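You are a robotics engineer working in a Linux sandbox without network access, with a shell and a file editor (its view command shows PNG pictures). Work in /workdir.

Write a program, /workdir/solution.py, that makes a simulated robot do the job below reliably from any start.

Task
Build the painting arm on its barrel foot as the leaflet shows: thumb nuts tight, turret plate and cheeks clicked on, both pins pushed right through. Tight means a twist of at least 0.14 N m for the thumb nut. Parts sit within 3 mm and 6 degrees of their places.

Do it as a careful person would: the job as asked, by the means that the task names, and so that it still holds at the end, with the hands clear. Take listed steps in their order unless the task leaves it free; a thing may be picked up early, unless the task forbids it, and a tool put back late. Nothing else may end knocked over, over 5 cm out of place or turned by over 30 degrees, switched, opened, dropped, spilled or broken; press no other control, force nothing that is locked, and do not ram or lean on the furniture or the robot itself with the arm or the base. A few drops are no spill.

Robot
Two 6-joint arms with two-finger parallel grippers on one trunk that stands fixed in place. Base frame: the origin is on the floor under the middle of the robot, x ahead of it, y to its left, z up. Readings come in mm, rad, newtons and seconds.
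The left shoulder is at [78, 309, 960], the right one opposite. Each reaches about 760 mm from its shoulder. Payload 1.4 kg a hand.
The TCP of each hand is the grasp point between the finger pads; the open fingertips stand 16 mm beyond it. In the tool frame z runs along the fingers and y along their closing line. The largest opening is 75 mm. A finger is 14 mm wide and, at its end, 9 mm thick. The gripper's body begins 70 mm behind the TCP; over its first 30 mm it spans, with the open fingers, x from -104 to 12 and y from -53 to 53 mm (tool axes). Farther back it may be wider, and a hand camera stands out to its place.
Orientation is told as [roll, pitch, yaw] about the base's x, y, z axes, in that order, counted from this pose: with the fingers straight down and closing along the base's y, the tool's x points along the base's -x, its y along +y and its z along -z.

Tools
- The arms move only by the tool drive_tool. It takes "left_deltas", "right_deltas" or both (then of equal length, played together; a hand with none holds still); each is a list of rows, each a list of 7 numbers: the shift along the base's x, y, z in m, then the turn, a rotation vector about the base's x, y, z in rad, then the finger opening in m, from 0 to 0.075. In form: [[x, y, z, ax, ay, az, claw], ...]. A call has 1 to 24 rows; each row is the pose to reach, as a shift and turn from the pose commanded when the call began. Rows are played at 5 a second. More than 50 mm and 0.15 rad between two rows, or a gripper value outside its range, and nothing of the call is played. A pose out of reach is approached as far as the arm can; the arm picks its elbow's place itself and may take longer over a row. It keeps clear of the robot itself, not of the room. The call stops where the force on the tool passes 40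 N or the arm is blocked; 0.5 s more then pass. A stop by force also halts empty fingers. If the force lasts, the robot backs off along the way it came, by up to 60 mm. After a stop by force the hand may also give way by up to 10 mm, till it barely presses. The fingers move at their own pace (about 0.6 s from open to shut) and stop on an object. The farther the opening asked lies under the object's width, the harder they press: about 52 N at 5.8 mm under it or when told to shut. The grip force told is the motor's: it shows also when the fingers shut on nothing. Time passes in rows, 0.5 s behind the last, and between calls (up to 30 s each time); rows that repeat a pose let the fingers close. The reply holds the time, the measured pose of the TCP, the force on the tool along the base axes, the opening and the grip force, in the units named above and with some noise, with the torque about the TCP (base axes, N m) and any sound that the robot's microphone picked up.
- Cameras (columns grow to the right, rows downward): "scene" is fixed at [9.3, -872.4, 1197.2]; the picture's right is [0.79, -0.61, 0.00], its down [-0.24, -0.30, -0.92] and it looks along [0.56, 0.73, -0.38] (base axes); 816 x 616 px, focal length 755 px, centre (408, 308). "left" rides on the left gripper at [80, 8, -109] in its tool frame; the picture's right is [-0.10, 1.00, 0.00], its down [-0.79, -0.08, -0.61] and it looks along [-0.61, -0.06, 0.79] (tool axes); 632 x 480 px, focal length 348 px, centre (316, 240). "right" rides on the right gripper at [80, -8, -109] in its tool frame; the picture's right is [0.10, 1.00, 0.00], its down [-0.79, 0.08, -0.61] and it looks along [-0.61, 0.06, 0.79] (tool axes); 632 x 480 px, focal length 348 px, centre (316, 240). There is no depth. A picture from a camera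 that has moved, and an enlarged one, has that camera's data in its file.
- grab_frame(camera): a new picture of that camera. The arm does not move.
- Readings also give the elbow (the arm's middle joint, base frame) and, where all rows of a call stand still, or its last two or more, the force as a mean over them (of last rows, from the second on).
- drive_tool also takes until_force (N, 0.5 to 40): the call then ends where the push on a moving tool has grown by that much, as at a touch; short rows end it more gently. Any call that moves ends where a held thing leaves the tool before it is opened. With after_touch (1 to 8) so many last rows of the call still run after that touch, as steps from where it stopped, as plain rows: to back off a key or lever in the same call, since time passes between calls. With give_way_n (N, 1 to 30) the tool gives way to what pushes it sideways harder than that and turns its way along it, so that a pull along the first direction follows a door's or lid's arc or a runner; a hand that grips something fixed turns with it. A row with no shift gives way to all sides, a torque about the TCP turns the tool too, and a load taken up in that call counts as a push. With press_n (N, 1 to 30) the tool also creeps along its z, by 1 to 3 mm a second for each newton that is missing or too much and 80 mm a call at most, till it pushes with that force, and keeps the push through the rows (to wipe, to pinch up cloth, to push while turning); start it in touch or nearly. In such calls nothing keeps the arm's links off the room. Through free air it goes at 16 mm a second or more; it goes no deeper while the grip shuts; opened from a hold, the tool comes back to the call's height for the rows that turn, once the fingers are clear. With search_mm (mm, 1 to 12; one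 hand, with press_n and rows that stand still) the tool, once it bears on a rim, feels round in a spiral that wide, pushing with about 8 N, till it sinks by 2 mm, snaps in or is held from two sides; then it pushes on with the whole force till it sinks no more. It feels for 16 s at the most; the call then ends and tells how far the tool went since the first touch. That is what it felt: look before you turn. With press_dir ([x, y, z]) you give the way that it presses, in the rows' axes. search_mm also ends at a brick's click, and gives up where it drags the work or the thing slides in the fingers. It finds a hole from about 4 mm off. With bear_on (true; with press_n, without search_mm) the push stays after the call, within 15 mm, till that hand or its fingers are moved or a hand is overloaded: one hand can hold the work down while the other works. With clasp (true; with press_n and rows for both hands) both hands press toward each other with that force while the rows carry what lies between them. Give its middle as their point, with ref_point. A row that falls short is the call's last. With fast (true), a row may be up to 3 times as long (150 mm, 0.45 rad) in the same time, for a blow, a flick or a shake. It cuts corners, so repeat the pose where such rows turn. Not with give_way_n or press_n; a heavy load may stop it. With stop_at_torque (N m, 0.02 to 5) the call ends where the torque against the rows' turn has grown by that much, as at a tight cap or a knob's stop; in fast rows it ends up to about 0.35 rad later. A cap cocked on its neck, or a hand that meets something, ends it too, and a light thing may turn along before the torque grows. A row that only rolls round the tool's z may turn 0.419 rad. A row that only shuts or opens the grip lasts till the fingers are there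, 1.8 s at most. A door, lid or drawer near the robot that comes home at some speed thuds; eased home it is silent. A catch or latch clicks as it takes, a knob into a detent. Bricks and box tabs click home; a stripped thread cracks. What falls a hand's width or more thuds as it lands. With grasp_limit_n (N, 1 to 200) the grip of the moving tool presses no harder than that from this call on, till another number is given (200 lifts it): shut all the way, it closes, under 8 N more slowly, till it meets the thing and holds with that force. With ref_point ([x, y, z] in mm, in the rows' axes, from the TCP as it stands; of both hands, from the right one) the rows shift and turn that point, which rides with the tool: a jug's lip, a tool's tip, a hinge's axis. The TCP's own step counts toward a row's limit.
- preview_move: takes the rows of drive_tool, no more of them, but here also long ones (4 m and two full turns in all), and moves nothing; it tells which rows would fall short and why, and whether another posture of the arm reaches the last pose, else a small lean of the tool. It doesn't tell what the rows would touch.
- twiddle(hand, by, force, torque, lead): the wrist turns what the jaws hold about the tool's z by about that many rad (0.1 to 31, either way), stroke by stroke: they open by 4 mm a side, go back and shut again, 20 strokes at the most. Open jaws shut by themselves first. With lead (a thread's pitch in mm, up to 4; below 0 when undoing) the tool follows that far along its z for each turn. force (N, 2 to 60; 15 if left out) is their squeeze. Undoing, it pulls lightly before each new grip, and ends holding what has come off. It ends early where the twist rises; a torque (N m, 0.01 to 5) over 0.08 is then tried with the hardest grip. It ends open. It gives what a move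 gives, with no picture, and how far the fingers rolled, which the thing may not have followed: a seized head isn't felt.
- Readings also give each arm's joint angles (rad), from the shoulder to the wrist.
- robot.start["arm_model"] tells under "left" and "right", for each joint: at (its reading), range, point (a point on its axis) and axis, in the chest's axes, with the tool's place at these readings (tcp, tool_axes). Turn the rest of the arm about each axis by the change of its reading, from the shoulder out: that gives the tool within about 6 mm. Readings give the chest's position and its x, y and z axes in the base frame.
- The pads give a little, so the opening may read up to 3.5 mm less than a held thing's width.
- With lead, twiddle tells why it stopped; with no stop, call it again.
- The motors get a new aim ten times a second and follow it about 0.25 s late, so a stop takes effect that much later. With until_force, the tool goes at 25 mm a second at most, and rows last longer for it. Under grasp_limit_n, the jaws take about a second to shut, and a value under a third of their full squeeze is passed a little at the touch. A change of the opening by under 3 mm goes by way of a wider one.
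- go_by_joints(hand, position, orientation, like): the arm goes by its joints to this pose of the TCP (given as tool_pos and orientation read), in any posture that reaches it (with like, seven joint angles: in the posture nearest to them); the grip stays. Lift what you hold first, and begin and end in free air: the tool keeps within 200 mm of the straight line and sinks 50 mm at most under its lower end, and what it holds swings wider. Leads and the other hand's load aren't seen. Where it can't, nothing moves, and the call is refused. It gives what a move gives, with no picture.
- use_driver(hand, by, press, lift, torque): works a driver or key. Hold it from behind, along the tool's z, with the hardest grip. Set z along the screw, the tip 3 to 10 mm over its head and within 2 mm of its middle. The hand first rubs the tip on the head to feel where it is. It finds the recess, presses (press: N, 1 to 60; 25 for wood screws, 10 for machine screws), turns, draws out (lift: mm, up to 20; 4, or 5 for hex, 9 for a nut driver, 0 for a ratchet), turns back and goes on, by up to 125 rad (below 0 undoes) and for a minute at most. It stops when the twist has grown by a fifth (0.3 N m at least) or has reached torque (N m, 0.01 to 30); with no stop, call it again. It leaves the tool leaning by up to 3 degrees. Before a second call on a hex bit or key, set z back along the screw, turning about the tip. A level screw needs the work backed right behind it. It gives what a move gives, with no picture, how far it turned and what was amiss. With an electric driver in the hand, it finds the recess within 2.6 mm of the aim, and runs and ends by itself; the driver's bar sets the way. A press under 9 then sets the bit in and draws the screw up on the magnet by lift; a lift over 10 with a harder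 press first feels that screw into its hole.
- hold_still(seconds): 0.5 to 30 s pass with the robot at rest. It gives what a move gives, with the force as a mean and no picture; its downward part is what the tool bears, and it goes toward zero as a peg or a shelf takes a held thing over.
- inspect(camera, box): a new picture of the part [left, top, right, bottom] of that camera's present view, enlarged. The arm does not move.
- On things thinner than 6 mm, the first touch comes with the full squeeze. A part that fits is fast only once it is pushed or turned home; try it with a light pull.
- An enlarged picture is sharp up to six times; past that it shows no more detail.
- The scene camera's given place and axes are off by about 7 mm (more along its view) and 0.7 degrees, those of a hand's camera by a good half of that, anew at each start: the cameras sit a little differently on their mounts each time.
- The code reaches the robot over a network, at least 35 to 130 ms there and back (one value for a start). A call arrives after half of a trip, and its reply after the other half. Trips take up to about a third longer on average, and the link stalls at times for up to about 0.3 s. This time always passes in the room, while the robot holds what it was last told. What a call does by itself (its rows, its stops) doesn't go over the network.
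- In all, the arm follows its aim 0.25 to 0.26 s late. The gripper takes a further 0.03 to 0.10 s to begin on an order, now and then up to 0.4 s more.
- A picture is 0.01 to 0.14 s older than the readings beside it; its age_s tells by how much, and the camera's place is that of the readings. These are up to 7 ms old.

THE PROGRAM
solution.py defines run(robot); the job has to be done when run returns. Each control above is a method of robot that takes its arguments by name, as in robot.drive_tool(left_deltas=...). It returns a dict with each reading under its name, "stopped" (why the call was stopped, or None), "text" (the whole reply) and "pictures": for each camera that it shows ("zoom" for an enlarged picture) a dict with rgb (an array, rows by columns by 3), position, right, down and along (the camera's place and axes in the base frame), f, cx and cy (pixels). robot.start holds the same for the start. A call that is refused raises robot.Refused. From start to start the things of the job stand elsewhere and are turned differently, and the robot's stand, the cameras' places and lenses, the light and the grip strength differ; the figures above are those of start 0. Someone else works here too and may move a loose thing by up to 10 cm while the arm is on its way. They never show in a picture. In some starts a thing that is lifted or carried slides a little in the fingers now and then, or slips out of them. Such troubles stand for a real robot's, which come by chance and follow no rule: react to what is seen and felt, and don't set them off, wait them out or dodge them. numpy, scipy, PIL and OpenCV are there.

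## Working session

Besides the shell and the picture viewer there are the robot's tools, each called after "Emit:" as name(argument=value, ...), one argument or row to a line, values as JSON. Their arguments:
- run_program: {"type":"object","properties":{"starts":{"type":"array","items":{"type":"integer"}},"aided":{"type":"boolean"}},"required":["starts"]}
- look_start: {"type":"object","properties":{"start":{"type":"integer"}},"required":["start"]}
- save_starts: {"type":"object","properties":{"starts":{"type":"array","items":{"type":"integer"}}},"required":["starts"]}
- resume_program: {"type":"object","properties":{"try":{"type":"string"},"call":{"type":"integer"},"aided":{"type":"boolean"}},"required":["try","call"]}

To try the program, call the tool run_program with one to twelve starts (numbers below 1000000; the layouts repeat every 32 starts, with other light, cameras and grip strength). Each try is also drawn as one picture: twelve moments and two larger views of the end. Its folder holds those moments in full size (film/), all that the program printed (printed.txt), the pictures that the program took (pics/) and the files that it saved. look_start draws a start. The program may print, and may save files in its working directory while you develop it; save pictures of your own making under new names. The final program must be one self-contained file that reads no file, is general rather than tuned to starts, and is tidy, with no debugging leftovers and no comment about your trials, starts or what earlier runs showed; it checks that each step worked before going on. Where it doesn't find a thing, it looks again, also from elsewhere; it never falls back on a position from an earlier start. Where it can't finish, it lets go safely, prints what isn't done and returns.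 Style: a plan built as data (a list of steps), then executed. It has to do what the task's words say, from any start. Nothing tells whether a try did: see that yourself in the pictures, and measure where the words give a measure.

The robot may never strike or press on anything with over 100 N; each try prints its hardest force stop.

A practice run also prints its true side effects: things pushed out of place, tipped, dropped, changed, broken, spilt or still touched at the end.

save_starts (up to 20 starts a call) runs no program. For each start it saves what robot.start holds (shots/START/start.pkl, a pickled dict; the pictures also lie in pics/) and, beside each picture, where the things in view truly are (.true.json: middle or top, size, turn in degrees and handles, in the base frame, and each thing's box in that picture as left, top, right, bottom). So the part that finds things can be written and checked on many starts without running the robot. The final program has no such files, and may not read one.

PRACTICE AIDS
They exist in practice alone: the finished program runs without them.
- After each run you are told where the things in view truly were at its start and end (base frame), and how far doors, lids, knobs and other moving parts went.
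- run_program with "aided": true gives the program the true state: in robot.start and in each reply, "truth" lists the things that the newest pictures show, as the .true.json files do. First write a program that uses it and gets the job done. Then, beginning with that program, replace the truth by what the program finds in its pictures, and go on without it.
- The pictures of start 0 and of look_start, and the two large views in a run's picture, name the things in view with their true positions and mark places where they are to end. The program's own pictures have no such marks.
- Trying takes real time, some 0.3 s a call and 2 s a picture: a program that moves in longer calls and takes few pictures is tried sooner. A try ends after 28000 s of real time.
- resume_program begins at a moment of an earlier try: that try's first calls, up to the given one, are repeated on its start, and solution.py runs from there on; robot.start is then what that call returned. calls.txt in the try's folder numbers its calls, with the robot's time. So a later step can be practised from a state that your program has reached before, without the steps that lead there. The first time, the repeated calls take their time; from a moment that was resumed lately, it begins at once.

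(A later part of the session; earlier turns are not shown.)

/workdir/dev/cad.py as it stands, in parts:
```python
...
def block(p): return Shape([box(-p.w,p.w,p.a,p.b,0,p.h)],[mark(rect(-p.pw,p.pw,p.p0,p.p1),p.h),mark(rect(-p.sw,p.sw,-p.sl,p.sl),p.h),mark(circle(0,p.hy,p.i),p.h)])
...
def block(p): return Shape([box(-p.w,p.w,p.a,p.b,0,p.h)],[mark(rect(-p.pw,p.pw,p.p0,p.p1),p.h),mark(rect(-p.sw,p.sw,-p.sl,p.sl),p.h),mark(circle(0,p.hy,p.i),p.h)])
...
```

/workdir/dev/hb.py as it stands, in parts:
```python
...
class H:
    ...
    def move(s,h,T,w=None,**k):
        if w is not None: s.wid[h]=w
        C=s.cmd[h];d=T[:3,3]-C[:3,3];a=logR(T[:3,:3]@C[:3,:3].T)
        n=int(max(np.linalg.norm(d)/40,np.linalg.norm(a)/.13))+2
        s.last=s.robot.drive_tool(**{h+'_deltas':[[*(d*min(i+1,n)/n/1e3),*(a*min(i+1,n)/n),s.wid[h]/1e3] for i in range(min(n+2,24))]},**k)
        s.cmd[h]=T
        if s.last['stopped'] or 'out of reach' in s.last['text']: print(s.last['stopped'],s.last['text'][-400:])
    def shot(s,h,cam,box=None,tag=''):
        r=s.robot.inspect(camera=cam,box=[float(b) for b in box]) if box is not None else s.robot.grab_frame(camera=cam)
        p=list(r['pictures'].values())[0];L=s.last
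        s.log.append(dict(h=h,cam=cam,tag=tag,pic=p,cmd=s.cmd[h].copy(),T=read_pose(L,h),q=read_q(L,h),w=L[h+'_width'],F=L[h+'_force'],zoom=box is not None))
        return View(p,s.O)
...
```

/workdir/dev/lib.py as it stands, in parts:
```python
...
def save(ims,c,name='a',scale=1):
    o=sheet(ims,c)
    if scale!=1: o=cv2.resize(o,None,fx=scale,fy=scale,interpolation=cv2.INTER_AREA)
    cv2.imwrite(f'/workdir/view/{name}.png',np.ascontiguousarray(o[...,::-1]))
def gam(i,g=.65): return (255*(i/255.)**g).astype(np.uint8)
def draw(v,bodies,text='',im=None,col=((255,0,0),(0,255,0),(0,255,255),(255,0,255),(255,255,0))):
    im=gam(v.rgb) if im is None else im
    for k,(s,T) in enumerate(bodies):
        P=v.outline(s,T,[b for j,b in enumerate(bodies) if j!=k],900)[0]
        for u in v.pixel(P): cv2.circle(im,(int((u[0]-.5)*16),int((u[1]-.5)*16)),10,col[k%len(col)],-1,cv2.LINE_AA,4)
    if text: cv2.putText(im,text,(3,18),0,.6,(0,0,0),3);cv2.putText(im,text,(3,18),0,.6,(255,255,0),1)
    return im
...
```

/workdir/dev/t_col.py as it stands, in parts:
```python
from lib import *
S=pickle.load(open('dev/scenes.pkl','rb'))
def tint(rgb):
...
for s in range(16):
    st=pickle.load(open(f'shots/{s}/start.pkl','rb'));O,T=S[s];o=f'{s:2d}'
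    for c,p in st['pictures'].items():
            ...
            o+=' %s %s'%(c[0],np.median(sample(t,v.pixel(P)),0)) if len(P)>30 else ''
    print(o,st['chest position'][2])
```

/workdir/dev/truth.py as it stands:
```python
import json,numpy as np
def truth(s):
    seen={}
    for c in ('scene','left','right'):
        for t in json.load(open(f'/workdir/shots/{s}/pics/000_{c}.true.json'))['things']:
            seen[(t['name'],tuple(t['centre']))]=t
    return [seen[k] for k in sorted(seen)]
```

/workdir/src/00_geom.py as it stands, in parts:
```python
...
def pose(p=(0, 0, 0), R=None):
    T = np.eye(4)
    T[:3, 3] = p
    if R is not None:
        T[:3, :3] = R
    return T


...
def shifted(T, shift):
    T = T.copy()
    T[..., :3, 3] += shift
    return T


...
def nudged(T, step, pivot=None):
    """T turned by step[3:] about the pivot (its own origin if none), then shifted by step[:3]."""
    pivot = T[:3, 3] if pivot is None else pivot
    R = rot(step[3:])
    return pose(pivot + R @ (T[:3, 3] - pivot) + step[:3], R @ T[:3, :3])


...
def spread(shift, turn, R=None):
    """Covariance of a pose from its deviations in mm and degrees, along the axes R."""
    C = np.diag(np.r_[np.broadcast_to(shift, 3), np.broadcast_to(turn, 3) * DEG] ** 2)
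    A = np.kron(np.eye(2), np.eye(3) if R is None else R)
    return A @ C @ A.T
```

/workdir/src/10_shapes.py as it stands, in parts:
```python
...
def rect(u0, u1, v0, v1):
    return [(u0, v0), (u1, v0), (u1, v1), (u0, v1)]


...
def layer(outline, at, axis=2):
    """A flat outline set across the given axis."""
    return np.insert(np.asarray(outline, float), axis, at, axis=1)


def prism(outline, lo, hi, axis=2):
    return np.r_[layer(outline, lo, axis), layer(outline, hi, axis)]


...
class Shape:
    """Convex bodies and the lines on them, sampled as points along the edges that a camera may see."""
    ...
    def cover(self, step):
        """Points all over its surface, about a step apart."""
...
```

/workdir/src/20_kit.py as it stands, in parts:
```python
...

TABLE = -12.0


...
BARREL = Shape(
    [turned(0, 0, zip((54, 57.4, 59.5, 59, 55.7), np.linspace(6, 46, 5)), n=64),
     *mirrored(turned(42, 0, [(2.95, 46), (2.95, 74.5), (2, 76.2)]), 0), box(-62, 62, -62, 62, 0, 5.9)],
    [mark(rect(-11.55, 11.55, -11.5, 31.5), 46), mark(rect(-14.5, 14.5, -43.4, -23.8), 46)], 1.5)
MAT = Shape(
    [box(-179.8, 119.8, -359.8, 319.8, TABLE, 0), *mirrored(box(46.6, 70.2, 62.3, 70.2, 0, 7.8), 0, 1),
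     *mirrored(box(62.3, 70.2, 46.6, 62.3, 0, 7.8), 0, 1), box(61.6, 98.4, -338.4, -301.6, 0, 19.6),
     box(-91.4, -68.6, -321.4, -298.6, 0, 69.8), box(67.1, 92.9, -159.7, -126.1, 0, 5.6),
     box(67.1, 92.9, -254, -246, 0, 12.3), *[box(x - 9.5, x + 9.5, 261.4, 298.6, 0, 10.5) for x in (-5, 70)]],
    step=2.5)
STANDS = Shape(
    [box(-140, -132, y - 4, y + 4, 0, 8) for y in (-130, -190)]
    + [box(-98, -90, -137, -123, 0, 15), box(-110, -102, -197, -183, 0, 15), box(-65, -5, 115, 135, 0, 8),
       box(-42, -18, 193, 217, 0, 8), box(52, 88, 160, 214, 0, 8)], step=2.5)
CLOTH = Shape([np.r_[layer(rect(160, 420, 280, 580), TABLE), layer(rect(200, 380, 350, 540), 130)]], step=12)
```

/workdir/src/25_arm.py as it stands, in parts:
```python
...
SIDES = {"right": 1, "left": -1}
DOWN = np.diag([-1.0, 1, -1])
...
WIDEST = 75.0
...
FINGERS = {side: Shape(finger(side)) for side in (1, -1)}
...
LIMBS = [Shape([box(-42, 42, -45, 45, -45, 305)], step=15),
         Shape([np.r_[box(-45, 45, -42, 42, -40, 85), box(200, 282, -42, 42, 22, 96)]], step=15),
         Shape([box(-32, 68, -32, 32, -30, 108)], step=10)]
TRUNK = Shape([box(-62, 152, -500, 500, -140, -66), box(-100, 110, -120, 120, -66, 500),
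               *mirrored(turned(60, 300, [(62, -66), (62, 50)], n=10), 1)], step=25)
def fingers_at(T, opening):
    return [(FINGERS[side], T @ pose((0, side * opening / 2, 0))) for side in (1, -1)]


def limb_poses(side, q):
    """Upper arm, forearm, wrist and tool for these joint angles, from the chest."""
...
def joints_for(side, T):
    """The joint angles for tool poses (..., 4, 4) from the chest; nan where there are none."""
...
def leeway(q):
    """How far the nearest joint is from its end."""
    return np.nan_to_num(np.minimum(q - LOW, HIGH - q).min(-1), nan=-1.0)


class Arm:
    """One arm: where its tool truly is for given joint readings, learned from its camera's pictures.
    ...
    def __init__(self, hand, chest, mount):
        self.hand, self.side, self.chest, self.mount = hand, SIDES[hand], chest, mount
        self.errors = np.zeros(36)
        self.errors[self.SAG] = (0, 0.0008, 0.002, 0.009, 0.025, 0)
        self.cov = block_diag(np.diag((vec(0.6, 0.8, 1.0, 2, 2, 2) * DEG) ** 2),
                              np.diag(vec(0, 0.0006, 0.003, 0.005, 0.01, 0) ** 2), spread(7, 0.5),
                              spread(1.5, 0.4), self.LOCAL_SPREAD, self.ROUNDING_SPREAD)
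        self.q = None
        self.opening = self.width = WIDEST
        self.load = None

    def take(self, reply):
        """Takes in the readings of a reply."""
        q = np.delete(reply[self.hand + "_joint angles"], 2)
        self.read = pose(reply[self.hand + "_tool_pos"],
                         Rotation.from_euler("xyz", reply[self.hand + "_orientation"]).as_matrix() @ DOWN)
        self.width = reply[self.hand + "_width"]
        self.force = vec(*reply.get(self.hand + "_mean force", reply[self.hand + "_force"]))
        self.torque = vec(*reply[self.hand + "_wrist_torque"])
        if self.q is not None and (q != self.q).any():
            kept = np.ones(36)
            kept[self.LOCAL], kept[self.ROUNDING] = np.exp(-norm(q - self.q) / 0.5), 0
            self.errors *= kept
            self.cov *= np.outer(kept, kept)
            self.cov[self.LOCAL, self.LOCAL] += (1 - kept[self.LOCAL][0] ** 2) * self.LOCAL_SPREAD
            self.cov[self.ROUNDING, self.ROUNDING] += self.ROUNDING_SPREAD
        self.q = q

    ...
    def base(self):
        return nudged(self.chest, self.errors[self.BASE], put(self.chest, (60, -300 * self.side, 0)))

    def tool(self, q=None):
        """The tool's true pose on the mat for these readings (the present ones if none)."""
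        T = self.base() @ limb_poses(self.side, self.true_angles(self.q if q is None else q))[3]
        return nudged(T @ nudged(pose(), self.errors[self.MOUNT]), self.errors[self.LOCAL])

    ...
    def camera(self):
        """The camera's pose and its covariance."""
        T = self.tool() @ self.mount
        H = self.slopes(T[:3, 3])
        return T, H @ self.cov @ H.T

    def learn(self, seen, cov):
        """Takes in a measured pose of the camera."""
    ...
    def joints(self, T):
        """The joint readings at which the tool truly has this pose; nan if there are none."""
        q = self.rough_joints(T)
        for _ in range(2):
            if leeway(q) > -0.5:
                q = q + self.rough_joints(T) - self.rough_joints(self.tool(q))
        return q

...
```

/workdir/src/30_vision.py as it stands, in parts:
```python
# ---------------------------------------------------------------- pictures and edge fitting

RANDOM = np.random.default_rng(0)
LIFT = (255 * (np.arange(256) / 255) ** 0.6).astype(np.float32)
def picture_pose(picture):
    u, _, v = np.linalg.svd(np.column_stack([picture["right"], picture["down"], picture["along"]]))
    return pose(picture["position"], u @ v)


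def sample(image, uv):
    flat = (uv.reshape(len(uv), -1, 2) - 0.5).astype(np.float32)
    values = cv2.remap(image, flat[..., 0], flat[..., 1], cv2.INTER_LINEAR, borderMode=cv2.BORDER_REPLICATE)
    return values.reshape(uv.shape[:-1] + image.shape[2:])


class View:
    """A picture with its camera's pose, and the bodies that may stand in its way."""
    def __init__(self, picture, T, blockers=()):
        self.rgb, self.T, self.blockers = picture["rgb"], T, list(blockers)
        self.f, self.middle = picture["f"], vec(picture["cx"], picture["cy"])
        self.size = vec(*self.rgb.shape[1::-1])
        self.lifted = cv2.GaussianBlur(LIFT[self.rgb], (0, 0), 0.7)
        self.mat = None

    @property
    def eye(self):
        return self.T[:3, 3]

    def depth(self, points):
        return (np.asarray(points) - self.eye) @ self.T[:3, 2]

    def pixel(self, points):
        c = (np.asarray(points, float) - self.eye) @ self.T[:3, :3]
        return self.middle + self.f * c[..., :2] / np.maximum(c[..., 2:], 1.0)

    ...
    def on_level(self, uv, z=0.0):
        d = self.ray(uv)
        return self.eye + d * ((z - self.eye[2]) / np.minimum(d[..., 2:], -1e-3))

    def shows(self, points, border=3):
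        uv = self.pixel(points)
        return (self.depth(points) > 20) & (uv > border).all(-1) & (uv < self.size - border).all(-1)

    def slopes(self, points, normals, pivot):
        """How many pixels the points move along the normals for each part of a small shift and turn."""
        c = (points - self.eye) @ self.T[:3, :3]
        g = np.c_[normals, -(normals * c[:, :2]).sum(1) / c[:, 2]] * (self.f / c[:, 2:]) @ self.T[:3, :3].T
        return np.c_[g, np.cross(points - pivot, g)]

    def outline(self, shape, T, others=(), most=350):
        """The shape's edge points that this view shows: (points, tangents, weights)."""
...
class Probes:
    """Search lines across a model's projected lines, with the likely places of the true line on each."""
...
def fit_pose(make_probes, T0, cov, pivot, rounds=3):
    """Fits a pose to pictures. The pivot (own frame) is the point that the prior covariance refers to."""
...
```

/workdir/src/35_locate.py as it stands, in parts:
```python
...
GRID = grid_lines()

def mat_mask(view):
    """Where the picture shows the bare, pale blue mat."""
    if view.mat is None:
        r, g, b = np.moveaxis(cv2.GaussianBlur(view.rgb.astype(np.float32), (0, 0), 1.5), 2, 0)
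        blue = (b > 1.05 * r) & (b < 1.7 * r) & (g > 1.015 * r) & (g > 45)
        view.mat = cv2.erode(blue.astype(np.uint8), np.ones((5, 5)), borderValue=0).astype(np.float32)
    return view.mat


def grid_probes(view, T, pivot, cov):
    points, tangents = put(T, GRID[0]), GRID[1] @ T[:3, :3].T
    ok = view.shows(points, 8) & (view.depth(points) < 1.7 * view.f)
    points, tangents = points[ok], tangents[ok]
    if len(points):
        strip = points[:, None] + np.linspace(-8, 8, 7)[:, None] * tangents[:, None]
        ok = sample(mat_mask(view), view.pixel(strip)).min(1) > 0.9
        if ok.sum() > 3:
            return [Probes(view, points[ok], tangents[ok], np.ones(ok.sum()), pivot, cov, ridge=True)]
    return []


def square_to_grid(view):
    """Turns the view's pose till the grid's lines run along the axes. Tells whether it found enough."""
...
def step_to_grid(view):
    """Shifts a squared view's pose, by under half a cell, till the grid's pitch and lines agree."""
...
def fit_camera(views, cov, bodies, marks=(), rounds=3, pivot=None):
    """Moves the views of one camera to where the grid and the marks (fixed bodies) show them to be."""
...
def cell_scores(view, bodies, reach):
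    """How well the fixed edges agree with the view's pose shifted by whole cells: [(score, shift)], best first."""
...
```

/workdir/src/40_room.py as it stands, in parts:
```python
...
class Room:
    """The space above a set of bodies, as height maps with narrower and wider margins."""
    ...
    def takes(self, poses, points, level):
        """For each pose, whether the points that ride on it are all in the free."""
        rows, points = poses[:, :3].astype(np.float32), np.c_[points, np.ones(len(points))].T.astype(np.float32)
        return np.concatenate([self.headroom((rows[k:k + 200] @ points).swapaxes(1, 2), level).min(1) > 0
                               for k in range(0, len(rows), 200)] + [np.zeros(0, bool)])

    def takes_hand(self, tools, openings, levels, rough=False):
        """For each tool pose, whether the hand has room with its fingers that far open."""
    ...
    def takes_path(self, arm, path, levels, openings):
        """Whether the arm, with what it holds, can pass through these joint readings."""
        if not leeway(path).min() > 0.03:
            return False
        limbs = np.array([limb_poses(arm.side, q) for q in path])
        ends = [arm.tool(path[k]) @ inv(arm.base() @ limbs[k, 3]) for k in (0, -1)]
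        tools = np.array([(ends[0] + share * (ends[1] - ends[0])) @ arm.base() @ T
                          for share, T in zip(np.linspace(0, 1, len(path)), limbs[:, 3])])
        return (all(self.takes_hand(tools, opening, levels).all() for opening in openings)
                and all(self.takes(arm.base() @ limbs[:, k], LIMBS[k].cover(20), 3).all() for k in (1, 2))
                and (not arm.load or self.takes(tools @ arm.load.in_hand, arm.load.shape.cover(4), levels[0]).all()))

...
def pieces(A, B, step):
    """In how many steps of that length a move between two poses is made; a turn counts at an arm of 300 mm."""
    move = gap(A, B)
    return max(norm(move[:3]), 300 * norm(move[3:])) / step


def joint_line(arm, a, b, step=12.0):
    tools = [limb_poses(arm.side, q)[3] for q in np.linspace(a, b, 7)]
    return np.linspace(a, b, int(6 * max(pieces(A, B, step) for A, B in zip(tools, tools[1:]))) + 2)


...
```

```bash
cd /workdir; python - <<'E'
p='src/30_vision.py';s=open(p).read()
s=s.replace('''        self.mat = None

''','''        self.cov, self.cast = np.zeros((6, 6)), None

    @functools.cached_property
    def tint(self):
        """Redness, blueness and brightness, as logarithms."""
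        r, g, b = np.moveaxis(np.log(cv2.GaussianBlur(self.rgb.astype(np.float32), (0, 0), 1.2) + 4), 2, 0)
        return np.dstack([r - g, b - g, g])

    @functools.cached_property
    def mat(self):
        """Where the picture shows the bare, pale blue mat."""
        if self.cast is None:
            tints = sample(self.tint, self.pixel(GRID[0][self.shows(GRID[0])]).tolist() or [self.middle])
            likely = tints[(tints[:, 2] > 4.1) & (norm(tints[:, :2] - MAT_TINT, axis=1) < 0.15)]
            self.cast = np.median(likely[:, :2], 0) - MAT_TINT if len(likely) > 15 else np.zeros(2)
        redness, blueness = np.moveaxis(self.tint[..., :2] - self.cast - MAT_TINT, 2, 0)
        bare = (np.abs(blueness - redness - 0.07) < 0.15) & (np.abs(blueness + redness) < 0.1) & (self.tint[..., 2] > 3.9)
        return cv2.erode(bare.astype(np.uint8), np.ones((5, 5)), borderValue=0).astype(np.float32)

''')
s=s.replace("def sample(image, uv):\n","def sample(image, uv):\n    uv = np.asarray(uv)\n")
s=s.replace("RANDOM = np.random","MAT_TINT = vec(-0.08, 0.08)\nRANDOM = np.random")
s=s.replace('''    def slopes(self, points, normals, pivot):''','''    def doubt_at(self, point):
        """The covariance of the camera's pose, taken about the point."""
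        A = np.block([[np.eye(3), np.cross(np.eye(3), point - self.eye).T], [np.zeros((3, 3)), np.eye(3)]])
        return A @ self.cov @ A.T

    def slopes(self, points, normals, pivot):''')
open(p,'w').write(s)
p='src/35_locate.py';s=open(p).read()
a=s.index('def mat_mask');b=s.index('def grid_probes')
s=s[:a]+s[b:]
s=s.replace("mat_mask(view)","view.mat")
s=s.rstrip()+'''


def find_mat(picture):
    """Where the mat's origin is in the robot's frame, as the fixed camera sees it; None if it isn't seen."""
    view = View(picture, picture_pose(picture))
    blueness = (view.tint[..., 1] - view.tint[..., 0]).clip(-0.1, 0.25) * (view.tint[..., 2] > 4.1)
    rim = np.vstack([np.linspace(a, b, 30) for a, b in itertools.pairwise(np.resize(rect(-1, 1, -1, 1), (5, 2)))])
    inner, outer = (layer((-30, -20) + rim * (vec(150, 340) + reach), 0) for reach in (-14, 20))
    origins = layer(list(itertools.product(range(300, 720, 5), range(-260, 260, 5))), MAT_HEIGHT)
    contrast = np.subtract(*(sample(blueness, view.pixel(origins[:, None] + ring)).mean(1) for ring in (inner, outer)))
    origin, fixed, trials = origins[contrast.argmax()], [(MAT, pose()), (BARREL, pose())], []
    for shift in [(0, 0, 0), (14, 0, 0), (-14, 0, 0), (0, 14, 0), (0, -14, 0)]:
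        trial = View(picture, shifted(view.T, -origin - shift))
        fit = fit_camera([trial], spread(8, 0.8), fixed, fixed, rounds=5)
        trials.append((fit.score, trial.T))
    score, T = max(trials, key=lambda trial: trial[0])
    return T if score > 0.25 else None


def true_mount(views, mount):
    """A hand camera's pose on its tool, from pictures of the open fingers (views in the tool's frame)."""
    def make_probes(T, about, doubt):
        probes, fingers = [], fingers_at(T, WIDEST)
        for view, k in itertools.product(views, (0, 1)):
            lines = view.outline(*fingers[k], [fingers[1 - k]])
            sure = (lines[2] == 1) & (put(inv(T), lines[0])[:, 2] > -38)
            probes.append(Probes(view, *(column[sure] for column in lines), about, doubt))
        return probes

    return inv(fit_pose(make_probes, pose(), spread(5, 0.4), 10 * EZ, 4).T) @ mount


'''
s=s.replace('''"""Where the mat's origin is in the robot's frame, as the fixed camera sees it; None if it isn't seen."""''','''"""The fixed camera's pose in the mat's frame; None if the mat isn't seen."""''')
open(p,'w').write(s)
p='src/20_kit.py';s=open(p).read()
s=s.replace("TABLE = -12.0\n","MAT_HEIGHT, TABLE = 752.0, -12.0\n")
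open(p,'w').write(s)
E
cat > dev/t_mat.py <<'E'
from lib import *
S=pickle.load(open('dev/scenes.pkl','rb'));ims=[]
for s in range(16):
    st=pickle.load(open(f'shots/{s}/start.pkl','rb'));O,T0=S[s];t0=time.time();p=st['pictures']['scene']
    T=find_mat(p);v=View(p,T);W=[(MAT,pose()),(BARREL,pose())];f=fit_camera([v],spread(.5,.1),W,W)
    c=picture_pose(p);print(s,'%.1fs'%(time.time()-t0),gap(T0,T)[:3],'%.2f'%f.score,put(c@inv(T),(0,0,0))-O,c[:3,3]-T[:3,3]-O,v.cast)
    im=gam(v.rgb);im[v.mat>0,0]=0;ims.append(im)
save(ims,4,scale=.45)
E
python dev/t_mat.py
```

```text
0 2.0s [-0.02  0.08  0.37] 0.50 [ 20.31  -2.01 -10.15] [ 9.77  6.04 -9.64] [-0.01  0.  ]
1 2.0s [ 0.3  -0.35 -0.26] 0.53 [-13.94  24.25  13.82] [-14.99  24.88  11.36] [ 0.06 -0.05]
2 2.2s [ 0.19  0.   -0.42] 0.57 [-4.94 -2.43  0.64] [-0.18 -3.38  3.23] [0.06 0.02]
3 2.1s [0.14 0.01 0.05] 0.52 [-9.81 -3.24 -3.91] [ 1.97  0.8  -4.09] [-0.    0.04]
4 2.0s [-0.19 -0.04 -0.01] 0.56 [19.08 -2.59  0.4 ] [4.22 2.38 2.36] [0.02 0.  ]
5 2.1s [-0.02 -0.07  0.14] 0.51 [-1.55 -7.23  2.28] [-1.32 -5.24  6.78] [ 0.   -0.02]
6 2.4s [-0.16  0.06  0.29] 0.54 [ 1.17 11.94  2.19] [5.33 9.82 1.7 ] [ 0.04 -0.01]
7 2.3s [0.19 0.51 0.38] 0.47 [ -6.48 -21.25  -2.37] [  3.66 -19.71   1.19] [-0.01  0.01]
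8 1.8s [ 0.4  -0.02 -0.18] 0.57 [ 2.95  1.   -1.39] [-3.26 -1.48  0.84] [ 0.05 -0.06]
9 2.2s [-0.06  0.02  0.98] 0.54 [ 19.92 -14.38   9.53] [  6.07 -14.36   0.02] [ 0.04 -0.07]
10 1.4s [-1.25 -0.89  0.76] 0.44 [-1.52 -8.31 -3.94] [ 4.76 -7.71  0.36] [0.03 0.02]
11 1.5s [-0.14  0.08  0.16] 0.50 [  0.22   9.22 -11.  ] [ 2.62  9.33 -8.55] [-0.02  0.04]
12 1.4s [-0.51  0.25  0.18] 0.53 [ 4.18 -9.95 -3.92] [-1.68 -4.69 -4.3 ] [-0.01  0.01]
13 1.6s [ 0.12  0.15 -0.05] 0.50 [ 8.84 -6.15  3.5 ] [-1.45 -8.49  4.95] [ 0.06 -0.01]
14 1.7s [-0.05  0.12  0.18] 0.49 [ -6.   -11.97  -0.16] [ 1.9  -7.32 -7.45] [ 0.03 -0.02]
15 1.4s [-0.14 -0.12 -0.  ] 0.48 [-6.83 -7.02  7.05] [-3.54 -9.84  4.28] [-0.01  0.04]
```

```bash
cd /workdir; sed -i 's/spread(7, 0.5),$/spread((9, 12, 4), 0.5),/' src/25_arm.py
cat > src/60_bench.py <<'E'
# ---------------------------------------------------------------- the bench: what is known, looks and moves

SIGHT = vec(-np.sin(20 * DEG), 0, np.cos(20 * DEG))
FIXED = [(MAT, pose()), (BARREL, pose())]


class Trouble(Exception):
    """Something did not go as planned."""


@dataclass(eq=False)
class Part:
    kind: Kind
    T: np.ndarray
    cov: np.ndarray
    in_hand: np.ndarray | None = None
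    step: Step | None = None

    @property
    def shape(self):
        return self.kind.shape

    @property
    def centre(self):
        return put(self.T, self.shape.centre)


class Bench:
    def __init__(self, robot):
        self.robot, self.arms, self.parts, self.casts = robot, [], [], {}
        self.scene = self.furniture = None

    def call(self, tool, **arguments):
        reply = getattr(self.robot, tool)(**arguments)
        for arm in self.arms:
            if arm.hand + "_joint angles" in reply:
                arm.take(reply)
        self.follow_loads()
        return reply

    def follow_loads(self):
        for arm in self.arms:
            if arm.load:
                arm.load.T = arm.tool() @ arm.load.in_hand

    def bodies(self, but=None):
        return [*FIXED, (STANDS, pose()), *[(p.shape, p.T) for p in self.parts if p is not but]]

    def room(self, but=None):
        return Room(self.bodies(but) + self.furniture)

    # ---- moves

    def drive(self, arm, path, opening=None, **options):
        """Drives through the joint readings, a row each, and returns the last reply."""
        arm.opening = arm.opening if opening is None else min(opening, WIDEST)
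        poses = [limb_poses(arm.side, q)[3] for q in (arm.q, *path)]
        while True:
            moves = itertools.takewhile(lambda m: norm(m[3:]) < 2.4, (gap(poses[0], T) for T in poses[1:25]))
            rows = [[*(m[:3] / 1000).tolist(), *m[3:].tolist(), float(arm.opening) / 1000] for m in moves]
            reply = self.call("drive_tool", **{arm.hand + "_deltas": rows}, **options)
            poses = poses[len(rows):]
            if reply["stopped"] or len(poses) < 2:
                return reply

    def straight(self, arm, goal, step=15.0, **options):
        """Moves the tool along a straight line."""
        start = arm.tool()
        move, count = gap(start, goal), int(pieces(start, goal, step)) + 1
        path = np.array([arm.joints(nudged(start, move * k / count)) for k in range(1, count + 1)])
        if not leeway(path).min() > 0.02:
            raise Trouble("a straight move would leave the arm's reach")
        return self.drive(arm, path if "until_force" in options else [*path, path[-1]], **options)

    def settle(self, arm, goal, within=0.8, tries=4, step=15.0):
        """Moves straight to the goal and corrects what the soft joints leave."""
        for _ in range(tries):
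            if pieces(arm.tool(), goal, within) < 1:
                break
            if self.straight(arm, goal, step)["stopped"]:
                raise Trouble("the arm was stopped")

    def travel(self, arm, goal, opening=None):
        """Moves the tool to the goal over the things on the table."""
        q = arm.joints(goal)
        openings = {arm.width, arm.width if opening is None else min(opening, WIDEST)}
        route = self.room(arm.load).route(arm, q, openings) if leeway(q) > 0.03 else None
        if route is None:
            raise Trouble("there is no free way for the arm")
        for via in route:
            path = joint_line(arm, arm.q, via, 26 if arm.load else 36)[1:]
            if via is route[-1] or norm(via - arm.q) > 0.03 and norm(via - q) > 1e-6:
                if self.drive(arm, [*path, path[-1]], opening)["stopped"]:
                    raise Trouble("the arm was stopped on its way")

    def park(self, arm):
        goal = arm.chest @ pose((290, -430 * arm.side, 130), rz(-0.4 * arm.side) @ DOWN)
        if norm(gap(arm.tool(), goal)[:3]) > 60:
            self.travel(arm, goal)

    def viewpoint(self, arm, focus, distance, roll=0.0):
        """A tool pose from which the hand's camera looks down on the focus past the fingers."""
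        x, y, _ = put(inv(arm.chest), focus) - (60, -300 * arm.side, 0)
        room = self.room(arm.load)
        for share, pitch in itertools.product((1, 0.5, 0), sorted(np.arange(-40, 51, 10) * DEG, key=abs)):
            R = rz(np.arctan2(y, x)) @ ry(-pitch) @ rz(share * roll) @ DOWN
            T = pose(focus - R @ (distance * SIGHT + arm.mount[:3, 3]), R)
            q = arm.joints(T)
            if leeway(q) > 0.12 and 0.55 < q[2] < 2.0 and room.takes_path(arm, np.array([q]), WIDE, [WIDEST]):
                return T
        raise Trouble("there is no place to look from")

    # ---- looks

    def picture(self, camera, box=None):
        reply = self.call("inspect", camera=camera, box=box) if box else self.call("grab_frame", camera=camera)
        return reply["pictures"]["zoom" if box else camera]

    def view(self, picture, camera, T, cov):
        blockers = [body for arm in self.arms for body in arm.bodies()[:3 if arm.hand == camera else None]]
        view = View(picture, T, blockers)
        view.cov, view.cast = cov, self.casts.get(camera)
        return view

    def enlarged(self, camera, wide, focus, size):
        """A closer view of that many mm around the focus."""
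        half = np.clip(wide.f * size / wide.depth(focus) / wide.size[1], 1 / 6, 1) * wide.size / 2
        middle = wide.pixel(focus).clip(half, wide.size - half)
        return self.view(self.picture(camera, [*(middle - half).tolist(), *(middle + half).tolist()]),
                         camera, wide.T, wide.cov)

    def scene_view(self, focus=None, size=0):
        if focus is None:
            return self.view(self.picture("scene"), "scene", self.scene.T, self.scene.cov)
        return self.enlarged("scene", self.scene, focus, size)

    def look(self, arm, *closer):
        """The hand camera's views, wide and of each (focus, size). The arm learns from them where it is."""
        picture = self.picture(arm.hand)
        if pieces(picture_pose(picture), arm.read @ arm.told_mount, 0.5) > 1:
            self.call("hold_still", seconds=0.5)
            picture = self.picture(arm.hand)
        expected, cov = arm.camera()
        wide, bodies = self.view(picture, arm.hand, expected, cov), self.bodies()
        prior = 3 * cov + spread(0.5, 0.1)
        lost = np.trace(wide.doubt_at(wide.on_level(wide.middle * (1, 0.5)))[:2, :2]) > 25
        if lost and square_to_grid(wide):
            step_to_grid(wide)
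            fit_camera([wide], spread(1.5, 0.4), bodies)
            (best, shift), (second, _) = cell_scores(wide, FIXED, 2)[:2]
            wide.T, prior, lost = shifted(wide.T, shift), spread(1.5, 0.4), best < 1.25 * second
        fit = fit_camera([wide], prior, bodies, FIXED)
        log("look", arm.hand, lost, fit.score, fit.support, gap(expected, wide.T), np.trace(cov[:3, :3]) ** 0.5)  # DEV
        if lost or fit.score < 0.25 or fit.support < 12:
            wide.T = expected
            return [wide, *(self.enlarged(arm.hand, wide, *c) for c in closer)]
        wide.cov = 2 * fit.cov + spread(0.1, 0.03)
        self.casts.setdefault(arm.hand, wide.cast)
        arm.learn(wide.T, wide.cov)
        self.follow_loads()
        wide.blockers[:0], wide.blockers[:] = [], self.view(picture, arm.hand, wide.T, wide.cov).blockers
        return [wide, *(self.enlarged(arm.hand, wide, *c) for c in closer)]

    # ---- the first survey

    def survey(self):
        """Finds the mat, places the cameras and the arms on it, and returns views of all that lies about."""
        start = self.robot.start
        picture = start["pictures"]["scene"]
        T = find_mat(picture)
        if T is None:
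            picture = self.picture("scene")
            T = find_mat(picture)
        if T is None:
            raise Trouble("the mat is not to be seen")
        told = picture_pose(picture)
        origin = np.r_[(told @ inv(T) + shifted(told, -T[:3, 3]))[:2, 3] / 2, MAT_HEIGHT]
        chest = pose(start["chest position"] - origin)
        self.furniture = [(TRUNK, chest), (CLOTH, pose()), (LEAFLET, pose((190, 0, 0)))]
        for hand in SIDES:
            self.arms.append(arm := Arm(hand, chest, None))
            arm.take(start)
            arm.told_mount = inv(arm.read) @ picture_pose(start["pictures"][hand])
            arm.mount = true_mount([View(start["pictures"][hand], arm.told_mount)], arm.told_mount)
        self.parts = [Part(s.kind, pose(s.home), spread((0.5, 0.5, 0.3), (0.3, 0.3, 1))) for s in PLAN if s.home]
        for arm in self.arms:
            self.park(arm)
        self.scene = self.view(self.picture("scene"), "scene", T, spread(0.3, 0.02))
        views = [self.scene] + [self.scene_view(vec(x, y, 0), 260) for x in (-110, 90) for y in (-310, -40, 240)]
        views.append(self.scene_view(30 * EZ, 170))
        fit_camera(views, spread(1.5, 0.15), self.bodies(), FIXED, 4)
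        self.casts["scene"] = self.scene.cast
        for arm in self.arms:
            for x, y, roll in ((-20, 130, 0), (-120, 130, 1.2), (-130, 330, 0), (-30, 300, -1.2), (110, 330, 0), (110, 100, 0)):
                self.travel(arm, self.viewpoint(arm, vec(x, -20 - y * arm.side, 0), 330, roll * arm.side), WIDEST)
                views += self.look(arm)
            self.park(arm)
        return views


E
python - <<'E'
p='/workdir/src/60_bench.py';s=open(p).read()
s=s.replace("        wide.blockers[:0], wide.blockers[:] = [], self.view(picture, arm.hand, wide.T, wide.cov).blockers\n","        wide.blockers = self.blockers(arm.hand)\n")
s=s.replace('''    def view(self, picture, camera, T, cov):
        blockers = [body for arm in self.arms for body in arm.bodies()[:3 if arm.hand == camera else None]]
        view = View(picture, T, blockers)
''','''    def blockers(self, camera):
        return [body for arm in self.arms for body in arm.bodies()[:3 if arm.hand == camera else None]]

    def view(self, picture, camera, T, cov):
        view = View(picture, T, self.blockers(camera))
''')
open(p,'w').write(s)
p='/workdir/src/20_kit.py';s=open(p).read()
s=s.rstrip()+"\nLEAFLET = Shape([prism([(0, TABLE), (105, 250), (260, 250), (260, TABLE)], -520, 280, 1)], step=50)\n\n\n"
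open(p,'w').write(s)
E
cat > dev/harness.py <<'E'
"""Dev harness: logging robot, checkpoints, offline replay."""
import os
os.environ.setdefault('OMP_NUM_THREADS','1');os.environ.setdefault('OPENBLAS_NUM_THREADS','1')
import lib,pickle,time,io,json,traceback,glob
from lib import *
cv2.setNumThreads(1)
STATE=dict(n=0,t=0,f=None,t0=time.process_time(),ov=0,dir='.')
def fmt(x):
    if isinstance(x,(float,np.floating)): return '%.2f'%x
    if isinstance(x,np.ndarray) and x.shape==(6,): return '[%.1f %.1f %.1f|%.1f %.1f %.1f]'%(*x[:3],*(x[3:]/DEG))
    if isinstance(x,np.ndarray) and x.shape==(4,4): return fmt(gap(pose(),x))
    if isinstance(x,np.ndarray): return '['+' '.join('%.1f'%v for v in x.ravel())+']'
    if isinstance(x,(tuple,list)): return '('+' '.join(map(fmt,x))+')'
    return str(x)
def log(*a):
    if STATE['f'] is None: STATE['f']=open(STATE['dir']+'/log.txt','w')
    STATE['f'].write('%d '%STATE['n']+' '.join(map(fmt,a))+'\n');STATE['f'].flush()
def show(tag,views,bodies):
    os.makedirs(STATE['dir']+'/ov',exist_ok=True)
    for k,v in enumerate(views):
        cv2.imwrite(STATE['dir']+'/ov/%04d_%s_%d.jpg'%(STATE['n'],tag.replace(' ','_'),k),draw(v,bodies,'%d %s'%(STATE['n'],tag))[...,::-1],[1,90])
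lib.log=log;lib.show=show
NAMED={id(v):k for k,v in vars(lib).items() if isinstance(v,(Kind,Shape))}
NAMED.update({id(v.shape):k+'.shape' for k,v in vars(lib).items() if isinstance(v,Kind)})
NAMED.update({id(v):'PLAN[%d]'%k for k,v in enumerate(PLAN)});NAMED.update({id(v):'FINGERS[%d]'%k for k,v in FINGERS.items()})
NAMED.update({id(v):'LIMBS[%d]'%k for k,v in enumerate(LIMBS)})
def slim(d): return {k:v for k,v in d.items() if k not in('lifted','tint','mat')}
def unslim(v,d): v.__dict__.update(d);v.lifted=cv2.GaussianBlur(LIFT[v.rgb],(0,0),0.7)
View.__getstate__=lambda s:slim(s.__dict__);View.__setstate__=unslim
class P(pickle.Pickler):
    def persistent_id(s,o): return 'None' if isinstance(o,(Logged,Replay)) else NAMED.get(id(o))
class U(pickle.Unpickler):
    def persistent_load(s,k): return eval(k,vars(lib))
def dump(o,path):
    with open(path,'wb') as f: P(f).dump(o)
def load(path): return U(open(path,'rb')).load()
def strip(r):
    r=dict(r);r['pictures']={k:{a:b for a,b in p.items() if a!='rgb'} for k,p in r.get('pictures',{}).items()};return r
class Logged:
    def __init__(s,robot,n=0):
        s.robot=robot;s.start=robot.start;s.Refused=robot.Refused;s.f=open('replies.pkl','wb');STATE['n']=n;s.truth=robot.start.get('truth',[])
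        pickle.dump((n,'start',{},strip(s.start)),s.f)
    def __getattr__(s,name):
        def f(**k):
            STATE['n']+=1
            try: r=getattr(s.robot,name)(**k)
            except s.Refused as e: log('REFUSED',name,e);raise
            pickle.dump((STATE['n'],name,k,strip(r)),s.f);s.f.flush();s.truth=r.get('truth',s.truth)
            if name not in('grab_frame','inspect'):
                extra=[l for l in r['text'].split('\n') if l.strip() and l.split(':')[0] not in r and 'picture' not in l[:12]]
                if extra or r['stopped']: log('  >',name,{a:b for a,b in k.items() if 'deltas' not in a},'STOP %s'%r['stopped'] if r['stopped'] else '',' / '.join(extra)[:420])
            return r
        return f
def replies(run):
    f=open(run+'/replies.pkl','rb');o=[]
    while True:
        try: o.append(pickle.load(f))
        except EOFError: return o
def with_rgb(run,n,r):
    r=dict(r);r['pictures']={k:dict(p,rgb=cv2.imread(f'{run}/pics/{n:03d}_{k}.png')[...,::-1].copy()) for k,p in r['pictures'].items()};return r
class Replay:
    Refused=KeyError
    def __init__(s,run,n=0):
        s.run=run;s.R={x[0]:x for x in replies(run)};STATE['n']=n;STATE['dir']='/workdir/view'
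        if n==0: s.start=with_rgb(run,0,s.R[0][3])
    def __getattr__(s,name):
        def f(**k):
            STATE['n']+=1;n,nm,_,r=s.R[STATE['n']]
            if nm!=name: raise SystemExit(f'replay diverged at {n}: {nm} vs {name}')
            return with_rgb(s.run,n,r)
        return f
E
cat > solution.py <<'E'
import sys
sys.path.insert(0,'/workdir/dev')
from harness import *
def run(robot):
    r=Logged(robot);b=Bench(r)
    try:
        views=b.survey();dump((b,views),'survey.pkl');log('cpu',time.process_time())
        for a in b.arms: log(a.hand,a.errors[:6]/DEG*np.ones((1,1)),a.errors[12:15],gap(a.told_mount,a.mount))
        rows=[[0,0,-.05,0,0,0,.07],[-.2,.2,-.1,0,0,0,.07],[.9,0,0,0,0,0,.07]]
        x=r.preview_move(right_deltas=rows);log(x['text'],list(x));x=r.preview_move(right_deltas=rows[:1]);log(x['text'],x['stopped'])
    except Exception: log(traceback.format_exc());print(traceback.format_exc()[-300:])
E
python dev/t_plan.py 1 | head -3
```

```text
start 1 [460.  45. 752.]
  battery        0.7s  | l c0.8 w26 tilt 10>10 camaz 90
  base servo     0.3s  | l c0.7 w20 tilt 0>0 camaz 90
```

Emit:
run_program(
  starts=[0,9],
)

```text
start 0: the program ran to its end; ended at 0 s after 0 calls; force stops 0; side effects: none; picture: runs/008_start0/film.png
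truly, at the start (base frame, mm): base servo middle [427.0, 241.0, 770.0], turned 77.0 degrees; battery middle [584.0, 188.0, 776.0], turned -156.0 degrees; spacer middle [397.0, -137.0, 758.0], turned 137.0 degrees; spacer middle [430.0, 109.0, 758.0], turned 130.0 degrees; bridge plate middle [525.0, 20.0, 762.0], turned -90.0 degrees; bearing ring middle [530.0, 100.0, 763.0], turned -90.0 degrees; upper link middle [640.0, -425.0, 809.0], turned -90.0 degrees; forearm middle [497.0, -511.0, 748.0], turned -162.0 degrees; shoulder pin middle [446.0, -235.0, 767.0], turned -90.0 degrees; elbow pin middle [440.0, -295.0, 767.0], turned -90.0 degrees; wrist block middle [735.0, -59.0, 751.0], turned 162.0 degrees; wrist servo middle [528.0, -402.0, 767.0], turned 132.0 degrees; pink wrist brush middle [480.0, -415.0, 799.0], turned -90.0 degrees; thumb nut middle [462.0, 160.0, 758.0], turned 57.0 degrees; thumb nut middle [504.0, 210.0, 758.0], turned -131.0 degrees; turret plate middle [630.0, 82.0, 765.0], turned -90.0 degrees
truly, at the end (base frame, mm): base servo middle [427.0, 241.0, 770.0], turned 77.0 degrees; battery middle [584.0, 188.0, 776.0], turned -156.0 degrees; spacer middle [397.0, -137.0, 758.0], turned 137.0 degrees; spacer middle [430.0, 109.0, 758.0], turned 130.0 degrees; bridge plate middle [525.0, 20.0, 762.0], turned -90.0 degrees; bearing ring middle [530.0, 100.0, 763.0], turned -90.0 degrees; upper link middle [640.0, -425.0, 809.0], turned -90.0 degrees; forearm middle [497.0, -511.0, 748.0], turned -162.0 degrees; shoulder pin middle [446.0, -235.0, 767.0], turned -90.0 degrees; elbow pin middle [440.0, -295.0, 767.0], turned -90.0 degrees; wrist block middle [735.0, -59.0, 751.0], turned 162.0 degrees; wrist servo middle [528.0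, -402.0, 767.0], turned 132.0 degrees; pink wrist brush middle [480.0, -415.0, 799.0], turned -90.0 degrees; thumb nut middle [462.0, 160.0, 758.0], turned 57.0 degrees; thumb nut middle [504.0, 210.0, 758.0], turned -131.0 degrees; turret plate middle [630.0, 82.0, 765.0], turned -90.0 degrees
y
    self.park(arm)
    ~~~~~~~~~^^^^^
  File "/workdir/src/60_bench.py", line 99, in park
    self.travel(arm, goal)
    ~~~~~~~~~~~^^^^^^^^^^^
  File "/workdir/src/60_bench.py", line 89, in travel
    raise Trouble("there is no free way for the arm")
lib.Trouble: there is no free way for the arm

start 9: the program ran to its end; ended at 0 s after 0 calls; force stops 0; side effects: none; picture: runs/008_start9/film.png
truly, at the start (base frame, mm): base servo middle [436.0, 380.0, 770.0], turned -74.0 degrees; battery middle [254.0, 344.0, 764.0], turned -140.0 degrees; spacer middle [575.0, 133.0, 746.0], turned 74.0 degrees; spacer middle [308.0, 330.0, 746.0], turned 112.0 degrees; bridge plate middle [375.0, 120.0, 762.0], turned -90.0 degrees; bearing ring middle [380.0, 200.0, 763.0], turned -90.0 degrees; upper link middle [490.0, -325.0, 809.0], turned -90.0 degrees; forearm middle [563.0, -54.0, 759.0], turned -99.0 degrees; shoulder pin middle [296.0, -135.0, 767.0], turned -90.0 degrees; elbow pin middle [290.0, -195.0, 767.0], turned -90.0 degrees; wrist block middle [265.0, -375.0, 760.0], turned -38.0 degrees; wrist servo middle [482.0, -416.0, 755.0], turned 39.0 degrees; pink wrist brush middle [330.0, -315.0, 799.0], turned -90.0 degrees; thumb nut middle [306.0, 250.0, 758.0], turned -164.0 degrees; thumb nut middle [324.0, 370.0, 746.0], turned -39.0 degrees; turret plate middle [480.0, 182.0, 765.0], turned -90.0 degrees
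truly, at the end (base frame, mm): base servo middle [436.0, 380.0, 770.0], turned -74.0 degrees; battery middle [254.0, 344.0, 764.0], turned -140.0 degrees; spacer middle [575.0, 133.0, 746.0], turned 74.0 degrees; spacer middle [308.0, 330.0, 746.0], turned 112.0 degrees; bridge plate middle [375.0, 120.0, 762.0], turned -90.0 degrees; bearing ring middle [380.0, 200.0, 763.0], turned -90.0 degrees; upper link middle [490.0, -325.0, 809.0], turned -90.0 degrees; forearm middle [563.0, -54.0, 759.0], turned -99.0 degrees; shoulder pin middle [296.0, -135.0, 767.0], turned -90.0 degrees; elbow pin middle [290.0, -195.0, 767.0], turned -90.0 degrees; wrist block middle [265.0, -375.0, 760.0], turned -38.0 degrees; wrist servo middle [482.0, -416.0, 755.0], turned 39.0 degrees; pink wrist brush middle [330.0, -315.0, 799.0], turned -90.0 degrees; thumb nut middle [306.0, 250.0, 758.0], turned -164.0 degrees; thumb nut middle [324.0, 370.0, 746.0], turned -39.0 degrees; turret plate middle [480.0, 182.0, 765.0], turned -90.0 degrees
y
    self.park(arm)
    ~~~~~~~~~^^^^^
  File "/workdir/src/60_bench.py", line 99, in park
    self.travel(arm, goal)
    ~~~~~~~~~~~^^^^^^^^^^^
  File "/workdir/src/60_bench.py", line 89, in travel
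    raise Trouble("there is no free way for the arm")
lib.Trouble: there is no free way for the arm
```

```bash
cd /workdir; python - <<'E'
p='/workdir/src/60_bench.py';s=open(p).read()
s=s.replace("goal = arm.chest @ pose((290, -430 * arm.side, 130), rz(-0.4 * arm.side) @ DOWN)","goal = arm.tool(PARKED)")
s=s.replace("FIXED = [","PARKED = vec(-0.45, -0.15, 1.3, 1.2, np.pi / 2, 0)\nFIXED = [")
open(p,'w').write(s)
E
cat > dev/mock.py <<'E'
from harness import *
class Mock:
    """Ideal kinematics, no physics, stale pictures."""
    Refused=KeyError
    def __init__(s,n):
        s.start=pickle.load(open(f'/workdir/shots/{n}/start.pkl','rb'));s.r={k:v for k,v in s.start.items() if k!='pictures'};s.calls=0
    def drive_tool(s,**k):
        for h,side in SIDES.items():
            rows=k.get(h+'_deltas')
            if not rows: continue
            T0=limb_poses(side,np.delete(s.r[h+'_joint angles'],2))[3];P=T0;assert len(rows)<=24
            for x in rows:
                T=nudged(T0,np.r_[np.array(x[:3])*1e3,x[3:6]]);g=gap(P,T);assert norm(g[:3])<50 and norm(g[3:])<.15,g;P=T;q=joints_for(side,T);assert leeway(q)>0
            s.r[h+'_joint angles']=np.insert(q,2,0);s.r[h+'_width']=x[6]*1e3;s.calls+=1
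        return dict(s.r,stopped=None,text='')
    def grab_frame(s,camera,**k): return dict(pictures={camera:s.start['pictures'][camera],'zoom':s.start['pictures'][camera]})
    inspect=grab_frame
if __name__=='__main__':
    STATE['dir']='/workdir/view'
    for n in sys.argv[1:]:
        m=Mock(n);b=Bench(m);t0=time.time()
        b.look=lambda arm:print(arm.hand,arm.q,arm.tool()[:3,3]) or []
        b.survey();print(m.calls,time.time()-t0)
E
python dev/mock.py 0 9
```

```text
Traceback (most recent call last):
  File "/workdir/dev/mock.py", line 23, in <module>
    b.survey();print(m.calls,time.time()-t0)
    ~~~~~~~~^^
  File "/workdir/src/60_bench.py", line 190, in survey
    self.park(arm)
    ~~~~~~~~~^^^^^
  File "/workdir/src/60_bench.py", line 100, in park
    self.travel(arm, goal)
    ~~~~~~~~~~~^^^^^^^^^^^
  File "/workdir/src/60_bench.py", line 90, in travel
    raise Trouble("there is no free way for the arm")
lib.Trouble: there is no free way for the arm
```

```bash
cd /workdir; cat > /tmp/t.py <<'E'
import sys;sys.path.insert(0,'dev')
from mock import *
m=Mock(0);b=Bench(m)
try: b.survey()
except Trouble: pass
for a in b.arms:
    q=a.joints(a.tool(PARKED));r=b.room();print(a.q,q,leeway(a.q))
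    for x in(a.q,q):
        T=a.tool(x);print(T[:3,3],r.takes_hand(T[None],75,WIDE),[r.takes((a.base()@limb_poses(a.side,x)[k])[None],LIMBS[k].cover(20),3) for k in(1,2)])
E
python /tmp/t.py
```

```text
[0.41 0.06 1.56 1.52 1.57 0.4 ] [-0.45 -0.15  1.3   1.2   1.57  0.  ] 0.01200000000000001
[-300.66  -85.57  277.33] [ True] [array([ True]), array([ True])]
[-228.72 -335.33  418.58] [ True] [array([ True]), array([ True])]
[-0.49  0.1   1.71  1.34  1.58 -0.49] [-0.45 -0.15  1.3   1.2   1.57 -0.  ] 0.19900000000000007
[-298.87  543.63  229.27] [ True] [array([ True]), array([ True])]
[-228.72  541.3   418.58] [ True] [array([ True]), array([ True])]
```

```bash
cd /workdir; python - <<'E'
p='/workdir/src/40_room.py';s=open(p).read()
s=s.replace('''        if not leeway(path).min() > 0.03:
            return False
''','')
open(p,'w').write(s)
E
python dev/mock.py 0 9
```

```text
right [0.11 0.65 1.04 1.25 1.57 0.02] [ -86.95 -148.57  197.81]
right [ 0.16  0.48  1.3   1.35  1.57 -1.16] [-135.29 -178.23  206.35]
right [-0.36  0.29  1.57  1.08  1.57  0.02] [-188.95 -318.23  197.81]
right [-0.27  0.66  1.03  1.26  1.57  1.18] [ -60.78 -279.34  202.51]
right [-0.22  0.64  1.25  0.7   1.58  0.01] [ -14.58 -311.52  163.13]
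right [0.14 0.59 1.34 0.67 1.58 0.01] [ -20.13 -128.22  163.13]
left [0.55 0.65 1.12 1.   1.58 0.02] [-110.56  153.59  180.49]
left [ 0.67  0.55  1.23  1.17  1.58 -1.17] [-147.95  164.4   197.33]
left [0.26 0.53 1.22 1.37 1.57 0.02] [-163.48  309.22  203.85]
left [0.23 0.66 1.03 1.25 1.57 1.18] [-76.03 257.33 200.11]
left [0.17 0.6  1.33 0.66 1.58 0.02] [-19.81 320.6  160.36]
left [0.49 0.99 0.64 0.96 1.58 0.01] [ -9.41 132.01 160.36]
32 6.5069708824157715
right [0.37 0.39 1.43 1.31 1.57 0.01] [ -56.71 -159.56  205.41]
right [ 0.52  0.01  1.89  1.23  1.57 -1.17] [-119.49 -187.93  205.41]
right [-0.27 -0.08  1.98  1.23  1.57  0.02] [-164.96 -335.29  205.41]
right [-0.13  0.26  1.6   1.26  1.57  1.19] [ -35.45 -282.46  205.41]
right [-0.14  0.53  1.25  1.17  1.57  0.01] [  38.56 -335.36  195.74]
right [0.34 0.63 1.09 1.23 1.57 0.01] [  39.73 -139.5   195.74]
left [0.56 0.54 1.24 1.35 1.57 0.02] [-55.57 123.83 199.75]
left [ 0.74  0.17  1.74  1.22  1.57 -1.17] [-113.8   147.66  199.75]
left [0.06 0.17 1.77 1.37 1.57 0.02] [-132.58  303.37  203.24]
left [0.11 0.27 1.61 1.24 1.57 1.19] [-41.69 243.67 199.75]
left [0.04 0.51 1.29 1.14 1.57 0.02] [ 38.2  304.7  190.19]
left [0.48 0.81 0.81 1.33 1.57 0.01] [ 43.   106.36 190.19]
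32 5.436589002609253
```

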